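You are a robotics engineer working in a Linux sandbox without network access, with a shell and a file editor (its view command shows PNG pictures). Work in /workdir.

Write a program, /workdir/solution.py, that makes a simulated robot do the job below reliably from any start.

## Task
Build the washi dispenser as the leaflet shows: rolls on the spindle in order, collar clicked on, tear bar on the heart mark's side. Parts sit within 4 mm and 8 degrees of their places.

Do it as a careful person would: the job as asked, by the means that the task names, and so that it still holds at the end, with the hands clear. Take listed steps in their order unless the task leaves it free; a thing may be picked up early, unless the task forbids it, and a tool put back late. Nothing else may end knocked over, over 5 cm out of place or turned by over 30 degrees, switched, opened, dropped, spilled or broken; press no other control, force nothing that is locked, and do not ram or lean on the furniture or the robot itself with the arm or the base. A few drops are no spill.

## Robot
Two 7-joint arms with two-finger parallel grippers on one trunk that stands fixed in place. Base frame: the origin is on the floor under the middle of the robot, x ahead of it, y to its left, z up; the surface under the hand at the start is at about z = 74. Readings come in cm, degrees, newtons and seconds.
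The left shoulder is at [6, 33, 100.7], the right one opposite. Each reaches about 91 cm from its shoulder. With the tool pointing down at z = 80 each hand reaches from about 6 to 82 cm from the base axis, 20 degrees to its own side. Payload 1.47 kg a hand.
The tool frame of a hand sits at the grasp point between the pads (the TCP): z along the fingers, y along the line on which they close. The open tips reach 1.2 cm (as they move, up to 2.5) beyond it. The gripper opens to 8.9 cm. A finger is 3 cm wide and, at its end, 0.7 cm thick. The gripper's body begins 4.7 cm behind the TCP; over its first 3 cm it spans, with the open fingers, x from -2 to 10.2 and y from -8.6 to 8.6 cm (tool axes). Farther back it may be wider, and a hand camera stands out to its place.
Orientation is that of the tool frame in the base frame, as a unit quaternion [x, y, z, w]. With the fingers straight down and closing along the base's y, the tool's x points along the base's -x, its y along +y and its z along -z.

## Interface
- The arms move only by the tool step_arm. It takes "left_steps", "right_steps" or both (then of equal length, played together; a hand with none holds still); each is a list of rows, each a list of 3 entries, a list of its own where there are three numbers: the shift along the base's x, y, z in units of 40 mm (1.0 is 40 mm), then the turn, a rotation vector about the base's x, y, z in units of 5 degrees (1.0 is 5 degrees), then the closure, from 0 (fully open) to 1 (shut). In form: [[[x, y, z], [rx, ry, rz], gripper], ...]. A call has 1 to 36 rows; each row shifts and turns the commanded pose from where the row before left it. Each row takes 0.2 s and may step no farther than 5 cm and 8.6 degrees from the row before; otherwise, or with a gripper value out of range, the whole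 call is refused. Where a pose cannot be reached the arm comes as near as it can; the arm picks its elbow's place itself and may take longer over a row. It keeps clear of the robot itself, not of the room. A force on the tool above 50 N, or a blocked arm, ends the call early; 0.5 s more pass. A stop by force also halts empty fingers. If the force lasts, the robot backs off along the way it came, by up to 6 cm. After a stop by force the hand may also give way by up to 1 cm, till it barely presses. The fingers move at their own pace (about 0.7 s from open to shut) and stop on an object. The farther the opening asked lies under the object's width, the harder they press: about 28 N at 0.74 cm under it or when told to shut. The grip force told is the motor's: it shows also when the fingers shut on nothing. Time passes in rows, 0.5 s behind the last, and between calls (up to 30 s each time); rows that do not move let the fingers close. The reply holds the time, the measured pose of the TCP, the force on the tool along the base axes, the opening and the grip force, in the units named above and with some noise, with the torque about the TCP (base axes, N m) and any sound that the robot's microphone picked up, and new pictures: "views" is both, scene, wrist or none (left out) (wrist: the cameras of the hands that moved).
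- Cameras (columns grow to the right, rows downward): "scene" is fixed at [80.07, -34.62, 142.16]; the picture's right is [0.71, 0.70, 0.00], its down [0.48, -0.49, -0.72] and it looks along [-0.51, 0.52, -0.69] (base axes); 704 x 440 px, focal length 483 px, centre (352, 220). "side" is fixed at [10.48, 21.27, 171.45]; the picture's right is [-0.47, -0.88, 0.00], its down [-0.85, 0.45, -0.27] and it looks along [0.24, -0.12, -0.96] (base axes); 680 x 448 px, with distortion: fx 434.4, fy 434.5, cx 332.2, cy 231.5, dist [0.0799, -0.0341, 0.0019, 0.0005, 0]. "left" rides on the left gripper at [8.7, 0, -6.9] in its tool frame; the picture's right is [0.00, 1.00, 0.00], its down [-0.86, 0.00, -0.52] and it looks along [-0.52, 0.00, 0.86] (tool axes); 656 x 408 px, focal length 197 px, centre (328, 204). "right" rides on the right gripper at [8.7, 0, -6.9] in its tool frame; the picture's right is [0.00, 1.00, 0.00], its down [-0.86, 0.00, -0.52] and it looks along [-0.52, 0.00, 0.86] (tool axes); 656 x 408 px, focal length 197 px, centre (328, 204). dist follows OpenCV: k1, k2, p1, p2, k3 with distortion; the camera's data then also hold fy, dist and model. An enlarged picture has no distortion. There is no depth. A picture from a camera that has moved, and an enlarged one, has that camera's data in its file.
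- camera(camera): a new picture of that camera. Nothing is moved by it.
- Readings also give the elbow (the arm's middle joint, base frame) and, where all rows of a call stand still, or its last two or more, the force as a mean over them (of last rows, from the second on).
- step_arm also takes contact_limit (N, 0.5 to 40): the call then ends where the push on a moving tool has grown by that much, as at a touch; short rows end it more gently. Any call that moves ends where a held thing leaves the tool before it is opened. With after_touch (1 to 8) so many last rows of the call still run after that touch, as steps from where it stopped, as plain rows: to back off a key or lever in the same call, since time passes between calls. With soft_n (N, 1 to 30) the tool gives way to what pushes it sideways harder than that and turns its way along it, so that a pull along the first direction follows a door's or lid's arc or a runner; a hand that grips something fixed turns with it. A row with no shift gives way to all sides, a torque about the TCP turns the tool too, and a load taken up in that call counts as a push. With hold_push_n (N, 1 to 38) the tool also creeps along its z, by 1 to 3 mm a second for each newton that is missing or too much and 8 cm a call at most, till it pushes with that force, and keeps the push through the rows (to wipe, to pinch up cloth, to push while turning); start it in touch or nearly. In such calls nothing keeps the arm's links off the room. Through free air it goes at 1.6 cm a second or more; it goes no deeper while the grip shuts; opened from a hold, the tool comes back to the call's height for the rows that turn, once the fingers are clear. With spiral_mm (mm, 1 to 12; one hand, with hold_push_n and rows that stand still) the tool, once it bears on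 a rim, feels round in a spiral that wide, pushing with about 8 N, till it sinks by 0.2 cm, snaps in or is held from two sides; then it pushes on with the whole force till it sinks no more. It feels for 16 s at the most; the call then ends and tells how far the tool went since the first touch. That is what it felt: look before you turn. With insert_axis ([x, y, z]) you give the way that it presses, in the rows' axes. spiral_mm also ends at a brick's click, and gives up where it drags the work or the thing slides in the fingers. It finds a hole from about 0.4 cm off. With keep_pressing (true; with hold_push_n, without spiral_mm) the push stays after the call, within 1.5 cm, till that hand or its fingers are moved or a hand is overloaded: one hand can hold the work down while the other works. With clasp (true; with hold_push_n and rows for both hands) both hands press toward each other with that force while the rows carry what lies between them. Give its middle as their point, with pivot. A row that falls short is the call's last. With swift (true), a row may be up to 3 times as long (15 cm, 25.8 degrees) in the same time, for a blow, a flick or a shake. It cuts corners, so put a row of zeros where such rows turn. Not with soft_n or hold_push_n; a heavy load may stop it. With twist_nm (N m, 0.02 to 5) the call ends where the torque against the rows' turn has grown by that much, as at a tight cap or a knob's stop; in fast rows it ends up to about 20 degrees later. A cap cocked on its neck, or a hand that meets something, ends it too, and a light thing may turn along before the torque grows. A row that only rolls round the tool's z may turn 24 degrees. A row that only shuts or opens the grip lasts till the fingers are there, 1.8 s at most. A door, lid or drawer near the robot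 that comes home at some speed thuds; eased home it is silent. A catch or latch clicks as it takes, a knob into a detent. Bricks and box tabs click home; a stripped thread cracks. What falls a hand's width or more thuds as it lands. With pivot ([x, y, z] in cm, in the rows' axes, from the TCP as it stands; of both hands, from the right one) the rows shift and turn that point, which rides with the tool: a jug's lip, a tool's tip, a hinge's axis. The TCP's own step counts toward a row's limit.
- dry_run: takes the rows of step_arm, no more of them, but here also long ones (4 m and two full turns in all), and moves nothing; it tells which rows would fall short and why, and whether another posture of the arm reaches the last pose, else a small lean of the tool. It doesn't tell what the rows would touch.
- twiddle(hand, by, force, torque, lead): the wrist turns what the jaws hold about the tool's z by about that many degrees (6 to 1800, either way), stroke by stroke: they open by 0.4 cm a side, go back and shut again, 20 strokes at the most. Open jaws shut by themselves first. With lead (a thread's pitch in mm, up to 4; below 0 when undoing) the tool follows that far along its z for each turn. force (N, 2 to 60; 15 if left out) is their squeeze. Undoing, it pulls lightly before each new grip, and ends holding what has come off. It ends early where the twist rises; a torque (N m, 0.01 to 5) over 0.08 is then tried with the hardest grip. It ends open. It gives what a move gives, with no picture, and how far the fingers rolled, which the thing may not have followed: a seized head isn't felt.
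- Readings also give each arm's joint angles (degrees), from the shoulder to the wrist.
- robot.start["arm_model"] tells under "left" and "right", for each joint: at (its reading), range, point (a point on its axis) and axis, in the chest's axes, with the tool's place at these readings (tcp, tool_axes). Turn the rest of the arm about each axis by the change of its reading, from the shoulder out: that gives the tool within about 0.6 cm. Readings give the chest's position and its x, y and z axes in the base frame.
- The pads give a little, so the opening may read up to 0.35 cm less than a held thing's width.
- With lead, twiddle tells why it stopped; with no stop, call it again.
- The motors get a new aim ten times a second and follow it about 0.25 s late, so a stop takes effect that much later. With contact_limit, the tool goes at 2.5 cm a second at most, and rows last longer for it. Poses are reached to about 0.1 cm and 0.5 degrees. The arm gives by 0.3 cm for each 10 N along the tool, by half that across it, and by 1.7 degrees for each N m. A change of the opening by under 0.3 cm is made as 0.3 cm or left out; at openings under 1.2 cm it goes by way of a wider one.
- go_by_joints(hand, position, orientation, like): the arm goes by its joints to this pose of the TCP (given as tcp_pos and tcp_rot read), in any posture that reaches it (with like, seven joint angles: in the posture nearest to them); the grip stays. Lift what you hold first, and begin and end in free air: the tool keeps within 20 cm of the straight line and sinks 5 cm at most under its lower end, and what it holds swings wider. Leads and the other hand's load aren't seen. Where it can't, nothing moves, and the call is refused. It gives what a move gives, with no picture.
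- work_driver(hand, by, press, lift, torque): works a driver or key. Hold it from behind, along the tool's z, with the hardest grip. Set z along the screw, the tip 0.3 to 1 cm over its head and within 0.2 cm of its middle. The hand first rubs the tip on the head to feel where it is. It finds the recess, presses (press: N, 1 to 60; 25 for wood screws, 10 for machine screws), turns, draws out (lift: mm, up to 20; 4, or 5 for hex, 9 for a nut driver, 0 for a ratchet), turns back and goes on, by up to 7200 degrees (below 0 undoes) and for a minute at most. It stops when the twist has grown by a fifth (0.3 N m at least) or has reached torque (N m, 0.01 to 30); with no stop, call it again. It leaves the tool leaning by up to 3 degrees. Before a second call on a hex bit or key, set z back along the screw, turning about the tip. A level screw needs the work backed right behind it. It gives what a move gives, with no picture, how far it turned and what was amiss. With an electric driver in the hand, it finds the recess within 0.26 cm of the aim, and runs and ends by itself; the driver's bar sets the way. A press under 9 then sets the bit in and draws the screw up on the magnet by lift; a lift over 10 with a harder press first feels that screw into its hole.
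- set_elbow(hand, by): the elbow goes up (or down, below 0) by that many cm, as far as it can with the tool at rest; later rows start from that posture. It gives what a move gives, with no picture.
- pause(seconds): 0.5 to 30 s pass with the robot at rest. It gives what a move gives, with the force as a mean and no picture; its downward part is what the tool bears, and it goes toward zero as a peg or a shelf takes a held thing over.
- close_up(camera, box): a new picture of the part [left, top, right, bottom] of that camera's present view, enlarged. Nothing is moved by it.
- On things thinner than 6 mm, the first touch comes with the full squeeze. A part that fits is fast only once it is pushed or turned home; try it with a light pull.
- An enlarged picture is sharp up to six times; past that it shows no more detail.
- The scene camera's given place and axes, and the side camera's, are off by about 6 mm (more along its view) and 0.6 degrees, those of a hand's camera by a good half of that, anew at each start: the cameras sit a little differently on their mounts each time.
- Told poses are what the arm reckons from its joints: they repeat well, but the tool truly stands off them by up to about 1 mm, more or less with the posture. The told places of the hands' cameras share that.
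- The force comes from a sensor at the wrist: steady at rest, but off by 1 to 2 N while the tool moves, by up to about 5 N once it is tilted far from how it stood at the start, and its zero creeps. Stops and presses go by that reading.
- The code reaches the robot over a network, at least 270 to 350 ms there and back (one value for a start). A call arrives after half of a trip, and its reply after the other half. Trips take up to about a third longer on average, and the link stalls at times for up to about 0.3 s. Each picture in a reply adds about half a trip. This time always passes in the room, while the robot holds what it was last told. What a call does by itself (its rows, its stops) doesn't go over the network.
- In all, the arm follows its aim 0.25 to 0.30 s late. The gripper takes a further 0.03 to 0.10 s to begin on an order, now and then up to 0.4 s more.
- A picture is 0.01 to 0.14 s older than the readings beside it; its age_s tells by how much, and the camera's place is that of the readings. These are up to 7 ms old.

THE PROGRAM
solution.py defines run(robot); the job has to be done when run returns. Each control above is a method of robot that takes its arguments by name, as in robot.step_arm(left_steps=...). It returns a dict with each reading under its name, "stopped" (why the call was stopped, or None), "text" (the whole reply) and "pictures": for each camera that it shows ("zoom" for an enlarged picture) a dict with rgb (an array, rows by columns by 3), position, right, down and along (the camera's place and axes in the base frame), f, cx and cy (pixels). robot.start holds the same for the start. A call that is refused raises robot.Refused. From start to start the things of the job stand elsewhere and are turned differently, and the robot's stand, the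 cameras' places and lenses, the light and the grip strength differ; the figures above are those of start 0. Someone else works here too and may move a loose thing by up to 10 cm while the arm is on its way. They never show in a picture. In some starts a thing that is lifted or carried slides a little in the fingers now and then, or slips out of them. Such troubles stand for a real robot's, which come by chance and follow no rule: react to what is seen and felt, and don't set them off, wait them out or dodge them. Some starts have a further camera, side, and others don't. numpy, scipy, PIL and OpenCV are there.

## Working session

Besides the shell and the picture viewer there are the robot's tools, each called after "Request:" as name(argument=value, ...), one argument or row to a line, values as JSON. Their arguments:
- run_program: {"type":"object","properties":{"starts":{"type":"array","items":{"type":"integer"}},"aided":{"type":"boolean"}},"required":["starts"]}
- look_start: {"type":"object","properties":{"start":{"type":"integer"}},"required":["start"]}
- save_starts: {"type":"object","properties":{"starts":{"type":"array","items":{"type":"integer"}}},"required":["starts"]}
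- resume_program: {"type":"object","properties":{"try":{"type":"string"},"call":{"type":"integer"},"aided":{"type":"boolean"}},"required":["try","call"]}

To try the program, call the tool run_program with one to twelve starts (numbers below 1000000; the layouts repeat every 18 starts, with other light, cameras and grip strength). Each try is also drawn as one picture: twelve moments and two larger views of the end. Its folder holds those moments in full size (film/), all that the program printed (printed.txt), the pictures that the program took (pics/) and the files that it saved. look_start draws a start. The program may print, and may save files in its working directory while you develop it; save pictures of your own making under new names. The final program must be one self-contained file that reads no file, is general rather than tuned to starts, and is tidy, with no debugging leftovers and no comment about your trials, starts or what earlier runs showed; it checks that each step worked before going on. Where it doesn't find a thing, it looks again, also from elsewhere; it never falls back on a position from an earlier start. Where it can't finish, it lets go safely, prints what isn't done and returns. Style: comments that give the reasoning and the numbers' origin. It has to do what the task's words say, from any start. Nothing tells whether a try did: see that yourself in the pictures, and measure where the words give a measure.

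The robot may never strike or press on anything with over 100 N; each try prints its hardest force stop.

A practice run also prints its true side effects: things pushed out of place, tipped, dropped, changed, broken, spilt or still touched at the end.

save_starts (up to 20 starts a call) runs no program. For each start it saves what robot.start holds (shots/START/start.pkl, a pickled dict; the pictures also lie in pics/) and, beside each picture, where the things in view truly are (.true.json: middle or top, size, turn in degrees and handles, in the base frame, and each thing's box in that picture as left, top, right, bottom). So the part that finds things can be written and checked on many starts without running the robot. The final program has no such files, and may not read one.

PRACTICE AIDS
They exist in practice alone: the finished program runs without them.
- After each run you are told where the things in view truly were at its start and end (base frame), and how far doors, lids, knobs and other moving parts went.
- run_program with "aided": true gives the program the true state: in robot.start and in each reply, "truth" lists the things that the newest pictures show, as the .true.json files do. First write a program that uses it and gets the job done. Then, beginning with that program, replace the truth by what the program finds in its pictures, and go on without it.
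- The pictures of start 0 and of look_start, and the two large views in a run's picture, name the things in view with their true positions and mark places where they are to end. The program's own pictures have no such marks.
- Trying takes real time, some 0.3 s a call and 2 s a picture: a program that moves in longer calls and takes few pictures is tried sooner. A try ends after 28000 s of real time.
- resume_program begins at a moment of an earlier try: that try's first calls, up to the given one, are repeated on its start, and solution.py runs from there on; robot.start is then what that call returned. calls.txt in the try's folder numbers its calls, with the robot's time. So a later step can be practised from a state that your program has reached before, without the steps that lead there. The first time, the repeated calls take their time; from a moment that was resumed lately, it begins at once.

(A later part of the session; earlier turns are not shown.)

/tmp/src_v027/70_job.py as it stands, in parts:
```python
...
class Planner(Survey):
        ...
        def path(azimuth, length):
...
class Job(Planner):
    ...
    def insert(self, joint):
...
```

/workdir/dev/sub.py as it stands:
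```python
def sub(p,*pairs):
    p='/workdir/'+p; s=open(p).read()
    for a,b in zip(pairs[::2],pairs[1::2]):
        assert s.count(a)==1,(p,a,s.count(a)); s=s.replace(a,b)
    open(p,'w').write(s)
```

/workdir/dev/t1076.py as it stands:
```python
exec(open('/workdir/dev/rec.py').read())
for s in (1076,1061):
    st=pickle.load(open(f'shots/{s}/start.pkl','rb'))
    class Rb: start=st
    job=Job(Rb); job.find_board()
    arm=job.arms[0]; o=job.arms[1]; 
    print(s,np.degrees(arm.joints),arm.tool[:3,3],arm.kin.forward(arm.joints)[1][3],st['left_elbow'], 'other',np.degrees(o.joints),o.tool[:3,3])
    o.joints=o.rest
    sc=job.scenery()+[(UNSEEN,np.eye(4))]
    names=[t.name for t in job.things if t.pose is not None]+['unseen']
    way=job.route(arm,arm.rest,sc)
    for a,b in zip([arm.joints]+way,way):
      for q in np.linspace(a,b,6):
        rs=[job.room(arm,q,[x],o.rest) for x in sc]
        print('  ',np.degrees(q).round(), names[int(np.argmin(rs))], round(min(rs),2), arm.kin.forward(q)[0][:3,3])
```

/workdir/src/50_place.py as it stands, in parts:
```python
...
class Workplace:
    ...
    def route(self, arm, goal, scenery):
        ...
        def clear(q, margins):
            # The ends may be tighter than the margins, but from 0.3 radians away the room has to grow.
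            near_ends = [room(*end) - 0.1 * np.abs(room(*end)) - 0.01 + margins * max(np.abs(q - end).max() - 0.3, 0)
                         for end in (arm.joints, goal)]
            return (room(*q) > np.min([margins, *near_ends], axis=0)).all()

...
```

```bash
cd /workdir; python3 - <<'E'
import sys; sys.path.insert(0,'dev')
from sub import sub
sub('src/50_place.py',
"""margins * max(np.abs(q - end).max() - 0.3, 0)""","""margins[1] * max(np.abs(q - end).max() - 0.3, 0)""")
E
python3 dev/t1076.py | head -16; for r in 401 404 405 411; do echo == $r; dev/ctx.sh 027_start$r TROUBLE 7 1 190; done
```

```text
1076 [-104.4  -74.4   46.8  116.3   53.   118.1  123.4] [ 41.34  33.82 107.67] [ 16.48   7.58 112.05] [16.52, 7.61, 112.01] other [  37.1   -7.2    4.2  104.6    0.4   82.6 -138.9] [ 38.98  -3.77 109.01]
   [-104.  -74.   47.  116.   53.  118.  123.] plinth -3.29 [ 41.32  33.85 107.68]
   [-105.  -73.   46.  115.   52.  119.  124.] plinth -3.24 [ 41.37  33.81 108.53]
   [-105.  -72.   46.  113.   52.  119.  124.] plinth -3.2 [ 41.39  33.79 109.39]
   [-106.  -71.   45.  112.   51.  120.  124.] plinth -2.89 [ 41.39  33.79 110.26]
   [-106.  -70.   45.  110.   51.  121.  124.] plinth -2.57 [ 41.37  33.81 111.13]
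   [-106.  -69.   44.  109.   50.  121.  125.] plinth -2.24 [ 41.32  33.85 112.  ]
   [-106.  -69.   44.  109.   50.  121.  125.] plinth -2.24 [ 41.32  33.85 112.  ]
   [-106.  -64.   36.  113.   40.  115.  100.] plinth -0.93 [ 34.85  41.82 116.01]
   [-106.  -58.   27.  117.   30.  109.   75.] plinth 0.46 [ 26.56  48.74 117.65]
   [-106.  -53.   18.  122.   20.  103.   50.] plinth 1.89 [ 17.22  53.97 116.9 ]
   [-106.  -47.    9.  126.   10.   97.   25.] table 3.0 [  7.65  57.09 114.08]
   [-106.  -42.    0.  131.    0.   91.   -0.] table 3.0 [ -1.39  57.96 109.71]
   [-106.  -42.    0.  131.    0.   91.   -0.] table 3.0 [ -1.39  57.96 109.71]
   [-85. -42.   0. 131.   0.  91.  -0.] table 3.0 [  8.17  58.93 109.71]
   [-64. -42.   0. 131.   0.  91.  -0.] table 3.0 [ 17.43  56.37 109.71]
== 401
[689s #341] swing left [45.34 21.14 95.97] [17. -12. -0. 131. -0. 59. -72.] dq .1
[691s #342] swing left [45.35 21.14 84.5] [17. -1. -0. 141. -0. 39. -72.] dq .2
[691s #343] examine tear bar .81 281 [45.66 20.98 76.6] [-.01 .01 1.] d [.17 1.12]
[694s #344] line left [45.6 21.12 82.47] err [-.01 -.02 -0.] [.18 -.09 -.31] F [.5, -.4, .4] w 2.08 
[696s #345] line left [45.64 21.07 78.47] err [-.01 -.03 -.02] [.26 -.01 -.31] F [.7, -.5, .6] w 2.08 
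[699s #347] open left -.7 -> .29 25.1 F [.5, -.8, .4]
[701s #348] TEXT step_arm ['stopped in row 7 (left hand): the held thing left the tool; the commanded pose is now the measured one']
[701s #348] TROUBLE the tear bar has left the fingers
[708s #350] line left [45.68 20.99 92.96] err [-.02 .03 -.04] [0. 0. 0.] F [.4, -.2, .1] w .0 
== 404
[127s #57] swing left [58.12 31.53 95.99] [-7. 10. -0. 108. 25. 64. -101.] dq .2
[128s #58] swing left [58.15 31.53 82.93] [-7. 21. 2. 116. 31. 47. -110.] dq .3
[128s #59] examine spindle .56 250 [58.74 26.83 75.53] [-.14 .99 -.03] d [.23 .27]
[131s #60] line left [58.23 30.64 81.12] err [-.02 0. -.01] [.25 -.04 .38] F [-.5, -.2, -.3] w 4.76 
[134s #61] line left [58.42 29.15 77.41] err [-0. -.02 .05] [.25 -.04 .38] F [-.4, -.4, .0] w 4.76 
[137s #63] open left 2.0 -> 2.97 25.6 F [-.4, -.5, -.1]
[139s #64] line left [58.34 29.2 79.94] err [-.03 .11 .01] [.02 -.01 -.09] F [-.5, .0, -1.1] w 2.97 
[140s #65] TROUBLE the spindle has left the fingers
[141s #66] TEXT step_arm ['stopped in row 1 (left hand): the held thing left the tool; the commanded pose is now the measured one']
== 405
[156s #75] line right [57.64 .78 82.19] err [-.09 -.05 0.] [.3 .08 .01] F [-.3, -.1, -.3] w 2.99 
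[158s #76] line right [57.71 .76 79.9] err [-.06 -.1 1.81] [.25 -.19 -.22] F [-.6, -.6, -.7] w 2.99 stopped in row 7 (
[176s #77] TEXT step_arm ['the right tool went since the first touch: [-.02, .0, -.03]']
[176s #77] push {'hold_push_n': 8.0, 'spiral_mm': 2, 'insert_axis': [0, 0, -1]} [57.64 .65 80.45] [3.2, -2.2, 7.1]
[176s #77] LOWER spindle True height .0 off [.01 -.06 -.09]
[179s #79] open right 3.79 -> 3.8 .0 F [.2, -.3, -.1]
[182s #80] line right [53.51 -1.7 81.96] err [-.32 .11 -.59] [-.5 .82 .38] F [-.1, -.1, .0] w 3.8 
[182s #80] TROUBLE the right hand was stopped .7 cm short
[190s #83] line right [53.2 -1.57 93.35] err [-.02 -.01 -.02] [.03 .01 .15] F [.1, -.6, -.2] w 3.8 
== 411
[529s #259] line left [51.25 16.38 81.44] err [.02 -.01 .05] [.33 -.11 -.12] F [-.1, -.2, -.3] w 2.36 
[532s #261] open left -.4 -> .59 27.7 F [-.2, -.1, -.3]
[534s #262] line left [51.25 16.37 83.98] err [-.02 .01 .01] [-.16 -0. -0.] F [-.4, -.4, -.4] w .59 
[536s #263] line left [51.25 16.37 87.98] err [0. .05 -.01] [.32 -.16 0.] F [-.1, -.3, -.9] w .59 
[536s #263] ROUTE left first cheek 2 top 93 mid 5.0 .6s
[538s #264] swing left [51.24 4.3 92.88] [27. 15. 6. 105. -3. 61. -55.] dq .2
[541s #265] TEXT go_by_joints ['stopped (left hand): the held thing left the tool; the commanded pose is now the measured one']
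[541s #265] TROUBLE the first cheek has left the fingers
[545s #267] line left [50.04 -6.15 92.71] err [.21 .14 .06] [.11 -.02 -0.] F [-.1, -.2, -.6] w .0 
```

```bash
cd /workdir; awk 'length>120{print FILENAME":"FNR": "length": "$0}' src/*.py; cat src/10_geometry.py | head -60
```

```text
src/10_geometry.py:188: 121:             rows.append((core + np.pad(rounding * normals, ((0, 0), (0, 6))))[(normals * core[:, :3])[:, :2].sum(1) > 0])
src/30_vision.py:209: 125:             scores = soft[np.arange(len(soft)), columns].mean(1) - 0.004 * (((self.change + tries) / self.doubt) ** 2).sum(1)
src/40_arm.py:115: 121:         self.kin = Kinematics(start["arm_model"][side], pose(start["chest position"], np.transpose(start["chest axes"])))
src/45_kinds.py:123: 121:             [Grasp(abs(pitch) / 20 + abs(x), BAR_T, x * X, pitch, 0.5) for pitch in (0, 20, -20) for x in (0, -1.5, 1.5)]
src/50_place.py:108: 121:         for (_, margins), (_, way) in sorted(itertools.product(MARGINS, ways), key=lambda pair: pair[0][0] + pair[1][0]):
src/50_place.py:140: 124:         return self.go(other, other.rest, unseen) or (self.go(arm, arm.rest, unseen) and self.go(other, other.rest, unseen))
src/60_survey.py:90: 122:         (x, y, _), lying = self.board.pose[:3, 3], stances(0, UPRIGHT, heading(self.board.pose[:3, 0]) + span(-30, 30, 2))
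src/60_survey.py:149: 122:         return best_fit([part.kind.fit(part.shape, T, shift, tilt) for T in guesses], [view], self.screens_of(part)), view
src/60_survey.py:198: 121:         """Which roll this is, if any: the colour of its face beside that of its white core, so the light cancels out."""
src/70_job.py:109: 129:             yield 0 if gap([(part.shape, T)] + hand_at(T @ giving, width) + hand_at(T @ taking, OPEN), scenery) > 2.5 else np.inf
src/70_job.py:179: 123:             gaps = [gap([(part.shape, shifted(part.pose, share * by + 0.15 * Z))], things, 4) for share in span(0, 1, 0.1)]
src/70_job.py:589: 126:             step("click the collar on", self.collar, spindle, pose((BARREL_END + COLLAR_H / 2) * Z), PIN_END - BARREL_END, 5),
src/70_job.py:594: 127:             step("lay the spindle in the notches", spindle, base, pose((NOTCH_X, 0, NOTCH_Z + PIN_R), turn(90 * X)), 3.2, 4.8),
src/70_job.py:623: 132:             kept = [self.base] + [self.spindle] * int(stood and self.spindle.shape is not SPINDLE) + [arm.load for arm in self.arms]
import copy
import functools
import heapq
import itertools

import cv2
import numpy as np
from scipy.spatial.transform import Rotation

# ------------------------------------------------------------------ frames
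# Lengths are in cm and angles in degrees. A pose is a 4 x 4 matrix.

X, Y, Z = np.eye(3)


def unit(v):
    return v / np.maximum(np.linalg.norm(v, axis=-1, keepdims=True), 1e-9)


def turn(rotvec):
    return Rotation.from_rotvec(np.array(rotvec, float), degrees=True).as_matrix()


def rotvec(R):
    return Rotation.from_matrix(R[:3, :3]).as_rotvec(degrees=True)


def pose(position=(0, 0, 0), R=np.eye(3)):
    T = np.eye(4)
    T[:3, :3], T[:3, 3] = R, position
    return T


def inv(T):
    return pose(-T[:3, :3].T @ T[:3, 3], T[:3, :3].T)


def carry(T, points):
    """Points of the frame T, told in the frame in which T is given."""
    return np.asarray(points, float) @ T[:3, :3].T + T[:3, 3]


def shifted(T, by):
    return pose(by) @ T


def nudged(T, change):
    """T after a shift and a turn (six numbers) in its own axes."""
    return T @ pose(change[:3], turn(change[3:6]))


def angle(a, b):
    return np.degrees(np.arccos(np.clip(unit(a) @ unit(b), -1, 1)))


def heading(v):
    return np.degrees(np.arctan2(v[1], v[0]))


def swing(a, b):
```

```bash
cd /workdir; sed -n 60,260p src/10_geometry.py; sed -n 1,70p src/20_parts.py
```

```text
def swing(a, b):
    """The shortest turn that takes direction a to direction b."""
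    axis = np.cross(a, b)
    return turn(angle(a, b) * unit(axis if np.linalg.norm(axis) > 1e-9 else np.cross(a, X + 0.1 * Y)))


def apart(A, B):
    """Distance and angle between two poses."""
    return np.linalg.norm(A[:3, 3] - B[:3, 3]), np.linalg.norm(rotvec(inv(A) @ B))


def span(low, high, step):
    """Evenly spaced values from low to high, at most a step apart."""
    return np.linspace(low, high, int(np.ceil((high - low) / step - 1e-9)) + 1)


# ------------------------------------------------------------------ shapes

def ring(radius, z, spacing, bright=0):
    """Edge points round the z axis."""
    t = np.linspace(0, 2 * np.pi, max(24, round(2 * np.pi * radius / spacing)), endpoint=False)
    out = np.c_[np.cos(t), np.sin(t), 0 * t]
    return np.c_[radius * out + z * Z, np.cross(Z, out), bright * out]


class Shape:
    """A rigid thing: convex solids (for occlusion and clearance) and the edges that a camera sees.

    An edge point has a tangent and, where one side of it is always the brighter one, a direction
    toward that side. Round parts also have tubes and soft rims, which show only where they make the outline.
    A thing of one colour has a tint.
    """

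    def __init__(self, spacing=0.15, tint=None):
        self.spacing, self.tint = spacing, tint
        self.planes, self.firsts = np.zeros((0, 4)), []     # outward normal and offset; each solid's first
        self.wire = np.zeros((0, 3))                        # points along the solids' own edges
        self.edges, self.tubes, self.rims = np.zeros((0, 9)), [], []
        self.stretch = np.ones(3)                           # of the edges alone, for a ring that is squeezed

    def prism(self, outline, low, high, axes=(0, 1, 2)):
        """The hull of an outline in the first two of the axes, drawn out along the third."""
        a = cv2.convexHull(np.float32(outline))[:, 0].astype(float)
        b = np.roll(a, -1, 0)
        n = unit((b - a) @ [[0, -1], [1, 0]])
        order = np.argsort(axes)
        normals = np.vstack([np.c_[n, np.zeros(len(n))], Z, -Z])[:, order]
        step = 3 * self.spacing
        rim = np.vstack([np.linspace(p, q, int(np.linalg.norm(q - p) / step) + 1, False) for p, q in zip(a, b)])
        wire = [np.c_[rim, np.full(len(rim), z)] for z in (low, high)]
        wire += [np.c_[a, np.full(len(a), z)] for z in span(low, high, step)[1:-1]]
        return self.solids(np.c_[normals, np.r_[(n * a).sum(1), high, -low]], [0], np.vstack(wire)[:, order])

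    def solids(self, planes, firsts, wire):
        self.firsts = self.firsts + [len(self.planes) + first for first in firsts]
        self.planes, self.wire = np.vstack([self.planes, planes]), np.vstack([self.wire, wire])
        self.middle = (self.wire.min(0) + self.wire.max(0)) / 2
        self.radius = np.linalg.norm(self.wire - self.middle, axis=1).max()
        return self

    def box(self, x, y, z):
        return self.prism(list(itertools.product(x, y)), *z)

    def rod(self, radius, low, high, outlined=True):
        t = np.linspace(0, 2 * np.pi, 20, endpoint=False)
        if outlined:
            self.tubes.append((radius, low, high))
        return self.prism(radius * np.c_[np.cos(t), np.sin(t)], low, high)

    def line(self, a, b, bright=(0, 0, 0)):
        a, b = np.array(a, float), np.array(b, float)
        count = max(2, round(np.linalg.norm(b - a) / self.spacing))
        points = a + np.outer((np.arange(count) + 0.5) / count, b - a)
        self.edges = np.vstack([self.edges, np.c_[points, np.tile(np.r_[unit(b - a), bright], (count, 1))]])
        return self

    def frame(self, x, y, z, bright=0):
        """A level rectangle; bright is 1 if it is brighter outside, -1 if inside."""
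        c = np.array([(x[0], y[0], z), (x[1], y[0], z), (x[1], y[1], z), (x[0], y[1], z)], float)
        for a, b in zip(c, np.roll(c, -1, 0)):
            self.line(a, b, bright * unit(np.cross(b - a, Z)))
        return self

    def circle(self, radius, z, bright=0):
        self.edges = np.vstack([self.edges, ring(radius, z, self.spacing, bright)])
        return self

    def rim(self, radius, z, face, rounding):
        """The rounded edge between a tube and its end, which faces up (1) or down (-1)."""
        self.rims.append((ring(radius - rounding, z - face * rounding, self.spacing), face, rounding))
        return self

    def joined(self, other, T):
        """This shape with another one set at T in it. Outlines of round parts are kept only about z."""
        both, R = copy.copy(self), T[:3, :3]
        both.tint = None
        normals = other.planes[:, :3] @ R.T
        both.solids(np.c_[normals, other.planes[:, 3] + normals @ T[:3, 3]], other.firsts, carry(T, other.wire))
        both.edges = np.vstack([self.edges, np.c_[carry(T, other.edges[:, :3]), other.edges[:, 3:6] @ R.T,
                                                  other.edges[:, 6:] @ R.T]])
        if R[2, 2] > 0.99:
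            both.tubes = self.tubes + [(radius, low + T[2, 3], high + T[2, 3]) for radius, low, high in other.tubes]
            both.rims = self.rims + [(core + T[2, 3] * np.eye(9)[2], *rest) for core, *rest in other.rims]
        return both

    def squeezed(self, share):
        """This round shape as an oval that is narrower by that share along y."""
        oval = copy.copy(self)
        oval.stretch = np.array([1, 1 - share, 1])
        return oval

    def outline(self, eye):
        """The edge points that show from eye (in the shape's frame), with the tubes' outlines."""
        eye = eye / self.stretch
        # The markings on a face run together where it is seen at a graze.
        facing = np.abs((np.cross(self.edges[:, 3:6], self.edges[:, 6:]) * unit(eye - self.edges[:, :3])).sum(1))
        rows, distance = [self.edges[(facing > 0.2) | ~self.edges[:, 6:].any(1)]], np.hypot(eye[0], eye[1])
        for radius, low, high in self.tubes:
            if distance > 1.5 * radius:
                z = span(low, high, self.spacing)[1:-1]
                for side in (-1, 1):
                    t = np.arctan2(eye[1], eye[0]) + side * np.arccos(radius / distance)
                    row = [radius * np.cos(t), radius * np.sin(t), 0, 0, 0, 1, 0, 0, 0]
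                    rows.append(row + np.outer(z, np.eye(9)[2]))
        for core, face, rounding in self.rims:
            # The outline runs where the surface is square to the line of sight.
            normals = unit(np.cross(core[:, 3:6], eye - core[:, :3]))
            normals *= face * np.sign(normals[:, 2:])
            rows.append((core + np.pad(rounding * normals, ((0, 0), (0, 6))))[(normals * core[:, :3])[:, :2].sum(1) > 0])
        rows = np.vstack(rows)
        return rows[~self.hides(rows[:, :3], eye, -0.012)] * np.tile(self.stretch, 3)

    def inside(self):
        """A grid of points within the solids."""
        points = np.array(list(itertools.product(*(span(low + 0.13, high - 0.13, 0.5)
                                                   for low, high in zip(self.wire.min(0), self.wire.max(0))))))
        return points[self.distance(points) < -0.1]

    def hides(self, points, eye, grow):
        """Which of the points the solids, grown by that much, hide from eye."""
        room = self.planes[:, 3] + grow - points @ self.planes[:, :3].T
        rate = (eye - points) @ self.planes[:, :3].T
        rate[np.abs(rate) < 1e-9] = 1e-9
        enter = np.maximum.reduceat(np.where(rate < 0, room / rate, 0), self.firsts, 1)
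        leave = np.minimum.reduceat(np.where(rate > 0, room / rate, 1), self.firsts, 1)
        return (np.maximum(enter, 0) < np.minimum(leave, 1)).any(1)

    def distance(self, points):
        """Distance of each point from the solids; a little short near their corners."""
        beyond = points @ self.planes[:, :3].T - self.planes[:, 3]
        return np.maximum.reduceat(beyond, self.firsts, 1).min(1)


def gap(these, those, enough=3.0):
    """The least distance between two lists of (shape, pose), counted no farther than enough."""
    for (a, A), (b, B) in itertools.product(these, those):
        a_in_b = inv(B) @ A
        if b.distance(carry(a_in_b, [a.middle]))[0] > a.radius + enough:
            continue
        for one, other, T in ((a, b, a_in_b), (b, a, inv(a_in_b))):
            points = carry(T, one.wire)
            points = points[((points - other.middle) ** 2).sum(1) < (other.radius + enough) ** 2]
            if len(points):
                enough = min(enough, other.distance(points).min())
        if enough < 0:
            break
    return enough


def in_sight(points, eye, screens):
    """Which of the points none of the screens, a list of (shape, pose), hides from eye."""
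    seen = np.ones(len(points), bool)
    for shape, T in screens:
        back = inv(T)
        ends, start = carry(back, points[seen]), carry(back, eye)
        rays = unit(ends - start)
        if (np.linalg.norm(np.cross(rays, shape.middle - start), axis=1) < shape.radius).any():
            seen[seen] = ~shape.hides(ends, start, 0.04)
    return seen


def cheapest(candidates):
    """Best-first search; returns the best candidate's result, or None.

    A candidate is a generator that yields the costs it runs into, test by test, and returns its result.
    So the slow tests are spent on the promising ones alone.
    """
    heap = [(0.0, k, candidate) for k, candidate in enumerate(candidates)]
    while heap:
        cost, k, candidate = heapq.heappop(heap)
        try:
            cost += next(candidate)
        except StopIteration as end:
            return end.value
        if cost < np.inf:
            heapq.heappush(heap, (cost, k, candidate))
    return None


# ------------------------------------------------------------------ the kit
# All measures of the kit were taken from calibrated close-ups of its parts.

TABLE_Z = 74.0          # given with the robot
BOARD_Z = TABLE_Z + 1   # the kit's board is 1 cm thick

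# Tints: the logarithms of red over green and of green over blue, and how far light and colour cast move them.
WOOD, RED, WHITE = (0.26, 0.39, 0.22), (0.6, -0.11, 0.33), (0.02, 0.04, 0.2)

# Spindle: z runs from the flange to the long pin, the origin is in the middle.
PIN_END, FLANGE_FOOT, FLANGE_TOP, BARREL_END = 6.5, -5.15, -3.95, 3.95
PIN_R, BARREL_R, FLANGE_R = 0.4, 1.5, 1.9
SPINDLE = (Shape(tint=WOOD).rod(PIN_R, 0.1 - PIN_END, FLANGE_FOOT).rod(FLANGE_R, FLANGE_FOOT + 0.14, FLANGE_TOP - 0.14)
           .rod(BARREL_R, FLANGE_TOP, BARREL_END - 0.33).rod(PIN_R, BARREL_END - 0.33, PIN_END - 0.1)
           .rim(PIN_R, -PIN_END, -1, 0.1).rim(FLANGE_R, FLANGE_FOOT, -1, 0.14).rim(FLANGE_R, FLANGE_TOP, 1, 0.14)
           .rim(BARREL_R, BARREL_END, 1, 0.33).rim(PIN_R, PIN_END, 1, 0.1))

# Roll and collar: z is the axis. A roll's white core shows as a bright ring on both faces.
ROLL_R, ROLL_H, COLLAR_R, COLLAR_H = 2.1, 1.5, 1.9, 1.2
ROLL = Shape().rod(ROLL_R, -ROLL_H / 2, ROLL_H / 2)
COLLAR = Shape(tint=WHITE).rod(COLLAR_R, -0.5, 0.5).rod(COLLAR_R - 0.1, -COLLAR_H / 2, COLLAR_H / 2, False)
for face in (-1, 1):
    ROLL.circle(1.55, face * 0.76, 1).circle(1.70, face * 0.76, -1).rim(ROLL_R, face * 0.76, face, 0.02)
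    COLLAR.circle(0.43, face * 0.6, 1).circle(1.8, face * 0.6, -1).circle(COLLAR_R, face * 0.5)

# Cheek: a 0.6 cm plate in the x-z plane, the origin at the root of its tab, the bar's slit toward -x.
TAB, CHEEK_T, CHEEK_TOP = 1.45, 0.6, 5.3
NOTCH_X, NOTCH_Z, SLIT_X, SLIT_Z, SLIT_TOP = 1.35, 3.6, -3.05, 2.22, 3.5
CHEEK_OUTLINE = [(-2.5, 0), (-4.25, 0), (-4.25, 3.27), (-4.0, 3.5), (-3.36, 3.5), (-3.21, 3.3), (-3.21, 2.22),
                 (-2.88, 2.22), (-2.88, 3.3), (-2.68, 3.56), (-0.45, 5.3), (0.62, 5.3), (0.92, 4.8), (0.92, 3.6),
                 (1.78, 3.6), (1.78, 4.8), (2.08, 5.3), (3.16, 5.3), (4.35, 3.2), (4.35, 0), (2.5, 0),
                 (2.5, -1.3), (2.37, -1.45), (-2.37, -1.45), (-2.5, -1.3)]
CHEEK = Shape(tint=WOOD)
for piece in (CHEEK_OUTLINE[1:6] + [(-3.21, 0)], CHEEK_OUTLINE[8:13] + [(0.92, 0), (-2.88, 0)],
              CHEEK_OUTLINE[15:20] + [(1.78, 0)], CHEEK_OUTLINE[20:] + [(-2.5, 2.22), (2.5, 2.22)],
              [(-4.25, 0), (-4.25, 2.22), (0, 3.6), (1.78, 3.6), (4.35, 0)]):
    CHEEK.prism(piece, -CHEEK_T / 2, CHEEK_T / 2, (0, 2, 1))
for (x0, z0), (x1, z1) in zip(CHEEK_OUTLINE, np.roll(CHEEK_OUTLINE, -1, 0)):
    for y in (-CHEEK_T / 2, CHEEK_T / 2):
        CHEEK.line((x0, y, z0), (x1, y, z1))
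    CHEEK.line((x0, -0.24, z0), (x0, 0.24, z0))

# Tear bar: long in x, thin in y, the origin in the middle.
BAR_L, BAR_T, BAR_H = 12.8, 0.3, 2.2
BAR = Shape(tint=RED).box((-6.4, 6.4), (-0.15, 0.15), (-1.1, 1.1))
for face in (-1, 1):
    BAR.frame((-6.4, 6.4), (-0.15, 0.15), face * 1.1)
    for y in (-0.15, 0.15):
        BAR.line((face * 6.4, y, -1.1), (face * 6.4, y, 1.1))

# Base: the origin in the middle of its top, the heart on its -x side, a slot for a cheek at each end.
BASE_H, SLOT_Y = 2.0, 5.55
BASE = Shape(0.25).box((-5.2, 5.2), (-7.2, 7.2), (-BASE_H, -0.04)).frame((-5.2, 5.2), (-7.2, 7.2), 0, -1)
for y in (-SLOT_Y, SLOT_Y):
    BASE.frame((-2.52, 2.52), (y - 0.32, y + 0.32), -0.04, 1)

# The stand, whose hole holds the spindle upright; the origin in the middle of its top.
STAND = Shape().box((-2.5, 2.5), (-2.5, 2.5), (-1.8, -0.06)).frame((-2.49, 2.49), (-2.49, 2.49), -0.01)
STAND.circle(0.43, -0.06, 1)
ON_STAND = pose(-FLANGE_FOOT * Z)      # the spindle in it

# The board with the stand, the cheeks' rack and the bar's rests; the origin in the middle of its top.
STAND_ON_BOARD = pose((10, -5.5, 1.8))
RACK_SLOTS = [pose((x, 19.5, 1.75), turn(-90 * Z)) for x in (-3, -9)]
BAR_REST = pose((6.5, 19, 1.5), turn(90 * Z))
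HOLDERS = [Shape(0.25).box(x, y, (0, top)) for x, y, top in
           (((-11, -1), (15, 24), 1.7), ((4.5, 8.5), (14.2, 15.8), 1.3), ((4.5, 8.5), (22.2, 23.8), 1.3))]
BOARD = (Shape(0.5).box((-15, 15), (-28, 28), (-1, 0)).frame((-15, 15), (-28, 28), 0)
```

```bash
cd /workdir; cat src/30_vision.py; cat src/45_kinds.py; sed -n 238,275p src/60_survey.py
```

```text
# ------------------------------------------------------------------ seeing
# Things are found by their edges: a shape's edge points are projected into a picture, and its
# pose is changed till they lie on the picture's edges. That holds under any light and colour cast.

class View:
    """A hand camera's picture, with the camera's pose and what stood in front of it at the time."""

    def __init__(self, picture, mount, screens=()):
        axes = np.c_[picture["right"], picture["down"], picture["along"]]
        self.told = pose(picture["position"], Rotation.from_matrix(axes).as_matrix())
        self.pose = self.told @ mount
        self.f = picture["f"]
        self.centre = np.array([picture["cx"], picture["cy"]]) - 0.5
        self.screens = list(screens)
        self.rgb = cv2.GaussianBlur(np.float32(picture["rgb"]), (0, 0), 0.8)
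        self.size = np.array(self.rgb.shape[1::-1])
        self.slopes = [cv2.Sobel(self.rgb, cv2.CV_32F, k, 1 - k, scale=1 / 8) for k in (1, 0)]
        # Most of a picture is plain, so the median slope is its grain.
        self.faint = 1.0 + 2 * np.median(np.linalg.norm(self.slopes[0], axis=2))

    @property
    def eye(self):
        return self.pose[:3, 3]

    def project(self, points):
        q = carry(inv(self.pose), points)
        return self.f * q[..., :2] / np.maximum(q[..., 2:], 0.1) + self.centre

    def shows(self, points, others=()):
        """Which of the points are in the picture and not hidden."""
        pixels = self.project(points)
        seen = ((pixels > 3) & (pixels < self.size - 4)).all(1)
        seen[seen] = in_sight(points[seen], self.eye, self.screens + list(others))
        return seen

    def colours(self, points):
        return sample(self.rgb, self.project(points)[None])[0]

    def tinted(self, shape, T, others):
        """What share of a shape, as far as it shows, has the tint that it should have."""
        if shape.tint is None:
            return 1.0
        points = carry(T, shape.inside())
        points = points[self.shows(points, others)]
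        if not len(points):
            return 0.0
        tints = -np.diff(np.log(self.colours(points) + 3))
        return (np.linalg.norm(tints - shape.tint[:2], axis=1) < shape.tint[2]).mean()

    def trace(self, shape, T, others=None):
        """A shape's edge points (in its own frame), their pixels, normals and brighter sides."""
        edges = shape.outline(carry(inv(T), self.eye))
        if others is not None:
            edges = edges[self.shows(carry(T, edges[:, :3]), others)]
        pixels, ahead, beside = (self.project(carry(T, edges[:, :3] + 0.01 * step))
                                 for step in (0, edges[:, 3:6], edges[:, 6:]))
        normals = unit(ahead - pixels) @ [[0, 1], [-1, 0]]
        bright = np.sign(((beside - pixels) * normals).sum(1)) * edges[:, 6:].any(1)
        return edges[:, :3], pixels, normals, bright

    def pull(self, points, normals):
        """How many pixels each point moves along its normal for a cm of each direction."""
        q = carry(inv(self.pose), points)
        inward = -(q[:, :2] * normals).sum(1) / q[:, 2]
        return (self.f / q[:, 2:] * np.c_[normals, inward]) @ self.pose[:3, :3].T

    def peaks(self, pixels, normals, bright, reach):
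        """Strength (0 to 1) and exact offset of the edges found along each normal, a column a pixel."""
        steps = np.arange(-reach - 1, reach + 2)
        tangents = normals @ [[0, -1], [1, 0]]
        rays = pixels[:, None] + steps[:, None] * normals[:, None]
        gx, gy = (sum(sample(g, rays + k * tangents[:, None]) for k in (-1.5, 0, 1.5)) / 3 for g in self.slopes)
        across, along = (gx * d[:, :1, None] + gy * d[:, 1:, None] for d in (normals, tangents))
        size = np.linalg.norm(across, axis=2) * (bright[:, None] * across.sum(2) >= 0)
        before, here, after = size[:, :-2], size[:, 1:-1], size[:, 2:]
        clear = np.maximum(here - 1.5 * np.linalg.norm(along, axis=2)[:, 1:-1] - 0.5 * self.faint, 0)
        strength = clear / (clear + self.faint) * (here > before) * (here >= after)
        return strength, steps[1:-1] + 0.5 * (before - after) / np.minimum(before - 2 * here + after, -1e-6)

    def edge_maps(self, slack):
        """For 16 directions of slope, and then for 8 of either sign: is there such an edge nearby?"""
        maps = np.zeros((24,) + self.rgb.shape[:2], np.float32)
        for k in range(8):
            c, s = np.float32([np.cos(k * np.pi / 8), np.sin(k * np.pi / 8)])
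            across, along = c * self.slopes[0] + s * self.slopes[1], c * self.slopes[1] - s * self.slopes[0]
            clear = np.maximum(np.linalg.norm(across, axis=2) - 2 * np.linalg.norm(along, axis=2) - self.faint, 0)
            maps[16 + k] = clear / (clear + 3 * self.faint)
            maps[k] = maps[16 + k] * (across.sum(2) > 0)
            maps[8 + k] = maps[16 + k] - maps[k]
        disc = cv2.getStructuringElement(cv2.MORPH_ELLIPSE, (2 * round(slack) + 1,) * 2)
        maps = np.array([cv2.GaussianBlur(cv2.dilate(m, disc), (0, 0), max(slack / 2, 0.5)) for m in maps])
        maps -= 0.7 * maps[16:].mean(0)     # a pattern has edges of all directions and speaks for nothing
        maps[:, [0, -1]] = maps[:, :, [0, -1]] = 0
        return maps


def sample(image, pixels):
    return cv2.remap(image, np.float32(pixels), None, cv2.INTER_LINEAR, borderMode=cv2.BORDER_REPLICATE)


def four_sides(pixels, normals, count):
    """So many of an outline's points, by index, from each of its two long and two short sides."""
    outward = normals @ [1, 1j] * np.sign(((pixels - pixels.mean(0)) * normals).sum(1))
    side = np.round((np.angle(outward) - np.angle((outward ** 2).sum()) / 2) / (np.pi / 2)) % 4
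    members = [np.flatnonzero(side == k) for k in np.unique(side)]
    return np.array([some[np.linspace(0, len(some) - 1, count).astype(int)] for some in members])


def propose(view, shape, stances, area, count, step=0.3, known=()):
    """The likeliest poses, with scores, of a shape that stands in one of its stances somewhere in an area.

    A stance is a pose at x = y = 0; the area is (x from, x to, y from, y to). Places that are hidden by
    the known things, a list of (shape, pose), are left out.
    """
    maps = view.edge_maps(0.8 * step * view.f / (view.eye[2] - BOARD_Z))
    width, height = view.size
    lens = np.array([[view.f, 0, view.centre[0]], [0, view.f, view.centre[1]], [0, 0, 1]]) @ inv(view.pose)[:3]
    found = []
    # Within a cell of some 10 cm a thing shows the same sides, so its edges are worked out once a cell.
    xs, ys = span(area[0], area[1], 36 * step), span(area[2], area[3], 36 * step)
    for x, y in itertools.product(zip(xs, xs[1:]), zip(ys, ys[1:])):
        places = np.array(list(itertools.product(np.arange(*x, step), np.arange(*y, step), [0])))
        places = places[view.shows(places + (BOARD_Z + 2.5) * Z, known)]
        if not len(places):
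            continue
        moves = np.float32(places @ lens[:, :3].T)
        scores = []
        for stance in stances:
            points, pixels, normals, bright = view.trace(shape, shifted(stance, places.mean(0)))
            some = four_sides(pixels, normals, 18)
            slope = np.round(np.arctan2(normals[:, 1], normals[:, 0]) * 8 / np.pi).astype(int)
            layer = np.where(bright == 0, 16 + slope % 8, (slope + 8 * (bright < 0)) % 16)[some]
            at = np.float32(carry(stance, points[some]) @ lens[:, :3].T + lens[:, 3])
            u, v, w = (moves[:, k, None, None] + at[..., k] for k in range(3))
            w = np.maximum(w, 0.1)
            u, v = (u / w + 0.5).clip(0, width - 1).astype(np.int32), (v / w + 0.5).clip(0, height - 1).astype(np.int32)
            # The roots favour a guess that is borne out on all sides over one that lies along some long edge.
            sides = maps.ravel()[(layer * height + v) * width + u].mean(2)
            scores.append(np.sqrt(sides.clip(0)).mean(1) ** 2)
        scores = np.array(scores)
        for _ in range(5):
            stance, place = np.unravel_index(scores.argmax(), scores.shape)
            found.append((scores[stance, place], shifted(stances[stance], places[place])))
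            scores[:, np.linalg.norm(places - places[place], axis=1) < 6 * step] = -1
    return distinct(found, 5 * step)[:count]


def distinct(found, spacing):
    """Of a list of (score, pose), the best one in each spot, best first."""
    best = []
    for score, T in sorted(found, key=lambda item: -item[0]):
        if all(np.linalg.norm(T[:2, 3] - B[:2, 3]) > spacing for _, B in best):
            best.append((score, T))
    return best


class Fit:
    """A shape's pose, as guessed and then as the pictures tell it.

    doubt holds the guess's standard deviations: three shifts and three turns in the given axes
    (the base frame's if left out) about the given point (the shape's origin if left out).
    """

    def __init__(self, shape, guess, doubt, axes=np.eye(3), about=None):
        self.shape, self.guess, self.doubt = shape, guess, np.array(doubt, float)
        self.frame = pose(guess[:3, 3] if about is None else about, axes)
        self.change = np.zeros(6)
        self.matches = []       # for each view: the view, edge points, and the pixels, normals and weights found
        self.count = 0          # how many edge points were in view
        self.score = 0.0        # how much of the shape's edges the pictures bear out, 0 to 1

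    @property
    def pose(self):
        return nudged(self.frame, self.change) @ inv(self.frame) @ self.guess

    def leverage(self, view, points, normals):
        """Pixels along the normals for a unit of each of the six changes."""
        at = carry(self.pose, points)
        return wrench(nudged(self.frame, self.change), at, view.pull(at, normals))

    def search(self, views, others, wide):
        """Try many changes, ever closer round the best ones, for the one that lies on most edges."""
        levers, strengths = [], []
        for view in views:
            points, pixels, normals, bright = view.trace(self.shape, self.pose, others)
            if len(points):
                levers.append(self.leverage(view, points, normals))
                strengths.append(view.peaks(pixels, normals, bright, 90)[0])
        if not levers:
            return
        some = slice(None, None, 1 + sum(map(len, levers)) // 250)
        lever, strength = np.vstack(levers)[some], np.float32(np.vstack(strengths)[some])
        strength[:, [0, -1]] = 0
        doubt = self.doubt * wide
        spread = np.sqrt(((lever * doubt) ** 2).sum(1).mean())
        random = np.random.default_rng(0)
        best = np.zeros((1, 6))
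        for blur in np.geomspace(np.clip(spread / 4, 1.2, 12), 1.2, 5):
            soft = np.zeros_like(strength)
            for k in range(-int(2 * blur), int(2 * blur) + 1):
                soft = np.maximum(soft, np.roll(strength, k, 1) * np.exp(-0.5 * (k / blur) ** 2))
            soft[:, [0, -1]] = 0
            scatter = np.linalg.inv(lever.T @ lever / len(lever) / spread ** 2 * (len(best) > 1) + np.diag(doubt ** -2))
            tries = best[random.integers(len(best), size=4000)]
            tries = np.vstack([best, tries + random.normal(size=tries.shape) @ np.linalg.cholesky(scatter).T])
            columns = (tries @ lever.T + 90.5).clip(0, 180).astype(int)
            scores = soft[np.arange(len(soft)), columns].mean(1) - 0.004 * (((self.change + tries) / self.doubt) ** 2).sum(1)
            best, spread = tries[np.argsort(-scores)[:25]], 1.5 * blur
        self.change = self.change + best[0]

    def match(self, views, others, slack):
        """Pair each edge point with the picture's edge that is strongest and nearest."""
        self.matches, scores = [], []
        for view in views:
            points, pixels, normals, bright = view.trace(self.shape, self.pose, others)
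            if len(points):
                strength, offset = view.peaks(pixels, normals, bright, int(3 * slack))
                worth = strength * np.exp(-0.5 * (offset / slack) ** 2)
                pick = np.arange(len(points)), worth.argmax(1)
                self.matches.append((view, points, pixels + offset[pick].clip(-20, 20)[:, None] * normals,
                                     normals, worth[pick]))
                scores.append(worth[pick])
        self.count = sum(map(len, scores))
        self.score = np.concatenate(scores).sum() / max(self.count, 40) if scores else 0.0

    def settle(self, views, others=()):
        """Search twice, once with shifts alone at first, which is surer where the turn is about right."""
        start, results = self.change, []
        for first in (np.array([1, 1, 1, 0.1, 0.1, 0.1]), 1):
            self.change = start
            for wide in (first, 0.4):
                self.search(views, others, wide)
            for slack in (2.5, 1.8, 1.3):
                self.match(views, others, slack)
                adjust([self])
            self.match(views, others, 1.3)
            results.append((self.score, self.change))
        self.change = max(results, key=lambda result: result[0])[1]
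        self.match(views, others, 1.3)
        return self


def wrench(frame, points, pulls):
    """Carry the pulls at points over to shifts (cm) and turns (degrees) of a frame in its own axes."""
    pulls = pulls @ frame[:3, :3]
    return np.c_[pulls, np.radians(np.cross(carry(inv(frame), points), pulls))]


def adjust(fits, loose=(), view_doubt=1.0, mount_doubt=1e-6):
    """Least squares over the fits' matches; returns the change of the loose views' common mount.

    The loose views' poses may give, each by view_doubt and all together by mount_doubt. So things that
    show in one picture are measured against each other, free of the camera's own error.
    """
    doubt = np.concatenate([fit.doubt for fit in fits] + [np.ones(6) * view_doubt] * len(loose)
                           + [np.ones(6) * mount_doubt])
    x = np.concatenate([fit.change for fit in fits] + [np.zeros(6 * len(loose) + 6)])
    first = [view.pose for view in loose]
    for step in range(10 if loose else 3):
        normal, gradient = np.diag(doubt ** -2), x / doubt ** 2
        for k, fit in enumerate(fits):
            for view, points, pixels, normals, weights in fit.matches:
                at = carry(fit.pose, points)
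                miss = ((view.project(at) - pixels) * normals).sum(1)
                J = np.zeros((len(at), len(x)))
                J[:, 6 * k:6 * k + 6] = fit.leverage(view, points, normals)
                if view in loose:
                    j = 6 * (len(fits) + loose.index(view))
                    J[:, j:j + 6] = J[:, -6:] = -wrench(view.pose, at, view.pull(at, normals))
                # Far misses count for little, once loose views have had a few rounds to move into place.
                weights = weights / (1 + (miss / (30 if loose and step < 3 else 0.8)) ** 2)
                normal += J.T @ (weights[:, None] * J)
                gradient += J.T @ (weights * miss)
        x -= np.linalg.solve(normal, gradient)
        changes = x.reshape(-1, 6)
        for fit, change in zip(fits, changes):
            fit.change = change.copy()
        for view, T, change in zip(loose, first, changes[len(fits):]):
            view.pose = nudged(nudged(T, changes[-1]), change)
    return nudged(np.eye(4), x[-6:])


def best_fit(fits, views, others=()):
    return max((fit.settle(views, others) for fit in fits), key=lambda fit: fit.score)


# ------------------------------------------------------------------ how parts lie and are held

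class Grasp:
    """A way to hold a part: the tool's pose in the part's frame, with a cost that ranks it.

    The pads close along y on a point of the part. The fingers point along -z, leaning by pitch about y.
    They go so far that their lowest corner is reach beyond that point, measured along beyond.
    The opening asked lies squeeze under the width; a centimetre gives the full grip.
    """
    by_edges = False

    def __init__(self, cost, width, point, pitch, reach, beyond=-Z, turned=False, squeeze=1.0):
        self.cost, self.width, self.squeeze = cost, width, squeeze
        R = turn(pitch * Y) @ turn(180 * turned * Z) @ DOWN
        corners = np.array([(side * x, 0, tip(width) - z) for side in (-1, 1) for x, z in ((1.2, 0), (1.5, 0.3))])
        # The point lies on the pads' middle line, shifted toward the corner that goes farthest.
        middle = np.array([np.clip(3 * beyond @ R[:, 0], -0.6, 0.6), 0, 0])
        back = (((corners - middle) @ R.T @ beyond).max() - reach) / (beyond @ R[:, 2])
        self.tool = pose(point - R @ (middle + back * Z), R)


class EdgeGrasp(Grasp):
    """A plate that has fallen flat is taken by two edges, from the side that its face looks to.

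    The tips go nearly to its lower face. It can't be built in like this and has to pass to the other hand.
    """
    by_edges = True

    def __init__(self, width, thickness, point, across, face):
        super().__init__(0, width, 0 * Z, 0, thickness / 2 - 0.15)
        self.tool = pose(point, np.c_[np.cross(across, face), across, face]) @ self.tool


class Kind:
    """What the search and the planner need to know of a kind of part."""

    def __init__(self, shape, stances, grasps, round_=False, turns=(np.eye(3),), sure=0.55):
        self.shape, self.stances, self.round, self.sure = shape, stances, round_, sure
        self.turns = [pose(R=R) for R in turns]         # the turns that leave it as it is, but for spins
        self.spins = [pose(R=turn(a * Z)) for a in range(0, 360, 15 if round_ else 360)]
        self.likenesses = [flip @ spin for flip in self.turns for spin in self.spins]
        self.grasps = [grasp for grasp in grasps
                       if gap(hand_at(grasp.tool, grasp.width + 0.4), [(shape, np.eye(4))]) > 0.1]

    def fit(self, shape, T, shift, tilt):
        """A fit from the guess T; a round part's spin can't be seen and stays as it is."""
        return Fit(shape, T, [shift] * 3 + [tilt, tilt, 0.01 if self.round else tilt], T[:3, :3])

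    def nearest(self, now, place):
        """Of the poses that amount to place, the one that takes the least turning from now."""
        options = [place @ S for S in self.turns]
        if self.round:
            options = [pose(T[:3, 3], swing(now[:3, 2], T[:3, 2]) @ now[:3, :3]) for T in options]
        return min(options, key=lambda T: apart(now, T)[1])


def stances(height, lean, headings=(0,), floors=(BOARD_Z,)):
    return [pose((floor + height) * Z, turn(a * Z) @ turn(lean)) for floor in floors for a in headings]


FLOORS, UPRIGHT = (TABLE_Z, BOARD_Z), 0 * Z


def disc(shape, radius, height, squeeze, either_way, sure):
    """A roll or the collar: flat, tipped over the board's edge or on its rim. The tips stay 0.3 cm short of
    its far face, which keeps them off the board and off the roll below."""
    lying = (stances(height / 2, UPRIGHT, floors=FLOORS) + stances(0.5, 26 * Y, range(0, 360, 45))
             + stances(radius - 0.4, 90 * Y, range(0, 180, 15)))
    grasps = [Grasp(abs(pitch) / 6, 2 * radius, 0 * Z, side + pitch, height / 2 - 0.3, beyond, squeeze=squeeze)
              for side, beyond in ((0, -Z), (180, Z))[:2 - either_way] for pitch in (0, 20, -20, 45, -45)]
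    return Kind(shape, lying, grasps, True, (np.eye(3), turn(180 * X))[:1 + either_way], sure)


def rod_grasps(cost, radius, stations, pitches, reach):
    """Grasps across a round thing, from beside it or nearly end on, with the camera on either side."""
    return [Grasp(cost + abs(station - stations[0]) / 5 + ((pitch - 45) / 25) ** 2, 2 * radius, station * Z, pitch,
                  *((reach, -X) if pitch > 30 else (0.8, -Z)), turned)
            for station in stations for pitch in pitches for turned in (False, True)]


# The full grip flattens a roll by 0.4 cm, and it has only 0.1 cm of play on the barrel. Asked for 0.35 cm
# under its width, the fingers press with about 6 N and flatten it by about that play.
ROLLS = disc(ROLL, ROLL_R, ROLL_H, 0.35, either_way=True, sure=0.62)

# The collar's faces look alike, but it clicks on only one way up, the way it is laid out.
COLLARS = disc(COLLAR, COLLAR_R, COLLAR_H, 1.0, either_way=False, sure=0.52)

# A lying spindle rests on its flange and its barrel's end, 3 degrees off level. Where its barrel is hemmed in,
# it is taken by the long pin, with at least 1.5 cm of that between the pads so that it can't swing out.
SPINDLES = Kind(SPINDLE, stances(1.4, 93 * Y, range(0, 360, 5)) + stances(PIN_END, UPRIGHT, floors=FLOORS),
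                rod_grasps(0, BARREL_R, (0.5, 2.3, -1.5), (0, 20, 35, 45, 55, 70, 90, 110), 1.0)
                + rod_grasps(1.5, PIN_R, (5.6,), (0, 20, 35, 45), 0.9) + rod_grasps(1.5, PIN_R, (6.0,), (55, 70), 0.9),
                True, sure=0.45)

# On the loaded spindle the rolls have play along the barrel, so only their common outline is relied on.
LOADED = SPINDLE.joined(Shape().rod(ROLL_R, FLANGE_TOP + 0.1, BARREL_END - 0.1), np.eye(4))
LOADED = LOADED.joined(COLLAR, pose((BARREL_END + COLLAR_H / 2) * Z))
LOADEDS = Kind(LOADED, stances(ROLL_R - 0.4, 90 * Y, range(0, 360, 5)),
               rod_grasps(0, ROLL_R, (0, -1.2, 1.2), (35, 45, 55, 65, 85), 1.4), True, sure=0.42)


def on_each_edge(T):
    """A cheek that stands where T does, facing either way, on each edge of its outline that can bear it."""
    floor = carry(T, CHEEK.wire)[:, 2].min()
    for facing, edge in itertools.product((90, -90), (0, 90, 120, 180, -153, -90)):
        R = turn((heading(T[:3, 1]) + facing) * Z) @ turn(edge * Y)
        standing = pose(carry(T, CHEEK.middle) - R @ CHEEK.middle, R)
        yield shifted(standing, (floor - carry(standing, CHEEK.wire)[:, 2].min()) * Z)


# A cheek that has fallen lies on either face or stands on an edge. It is taken by its faces, best from its top.
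CHEEKS = Kind(CHEEK, stances(-0.2, 90 * X, range(0, 360, 8)) + stances(-0.2, -90 * X, range(0, 360, 8))
              + [T for upright in stances(TAB, UPRIGHT, range(0, 180, 7)) for T in on_each_edge(upright)],
              [Grasp(abs(pitch) / 20, CHEEK_T, np.array(point), pitch, 0.8, turn(pitch * Y) @ -Z, turned)
               for point, pitches in (((0, 0, 3), (0, 20, -20, 45, -45)), ((3.1, 0, 1.4), (90,)),
                                      ((-3.1, 0, 1.2), (-90,)), ((0, 0, -0.4), (180,)))
               for pitch in pitches for turned in (False, True)]
              + [EdgeGrasp(5.0, CHEEK_T, -1.7 * Z, across, face) for across in (X, -X) for face in (Y, -Y)], sure=0.45)

BARS = Kind(BAR, stances(-0.35, 90 * X, range(0, 180, 4)) + stances(BAR_H / 2, UPRIGHT, range(0, 180, 4)),
            [Grasp(abs(pitch) / 20 + abs(x), BAR_T, x * X, pitch, 0.5) for pitch in (0, 20, -20) for x in (0, -1.5, 1.5)]
            + [EdgeGrasp(BAR_H, BAR_T, x * X, Z, Y) for x in (-5.5, -4.5, -3.3, -2.2, 2.2, 3.3, 4.5, 5.5)],
            turns=(np.eye(3), turn(180 * X), turn(180 * Y), turn(180 * Z)), sure=0.45)
                        and all(angle(ray, used - middle) > 25 for used in eyes)]
            arm = self.look_from_above(self.arms, middle, azimuths, 55, 29)
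            if arm:
                # From above, a cheek looks much the same whichever edge it stands on.
                standing = part.kind is CHEEKS and broadside(guess, Z) < 0.5
                T, view = self.recognise(arm, part, guess, on_each_edge(guess) if standing else ())
                if T is not None and broadside(T, unit(view.eye - middle)) > 0.2:
                    distance, turning = apart(T, part.kind.nearest(T, guess))
                    guess = part.pose = T
                    if distance < 1.5 and turning < 12:
                        return
                eyes.append(view.eye)
        if len(eyes) > 1:
            part.pose = None

    def missing(self):
        return [part for part in self.parts if part.pose is None]

    def proposals(self, kind, tiles):
        """Where parts of this kind may lie, best first; a tile is a view and the spot that it shows."""
        known, found = self.screens_of(), []
        for view, (x, y, _) in tiles:
            for score, T in propose(view, kind.shape, kind.stances, (x - 12, x + 12, y - 16, y + 16), 8, known=known):
                # What would be inside a known thing can only lie on top of it, and that is rare.
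                for lift, odds in ((0, 1), (2.4, 0.7)):
                    guess = shifted(T, lift * unit(view.eye - T[:3, 3]))
                    if all(gap([(kind.shape, guess)], [thing]) > -0.45 for thing in known):
                        found.append((score * odds * (0.4 + 0.6 * view.tinted(kind.shape, guess, known)), guess))
                        break
        return distinct(found, 2)

    def scan(self, arm, centre, refuted):
        """From one lookout, try the likely places and then the likely shapes; returns the parts found in new places."""
        fresh, tiles = [], []
        for part in self.missing():
            for guess in [part.last] + part.places:
                if part.pose is None and guess is not None:
                    found = self.identify(arm, part, guess, refuted)
```

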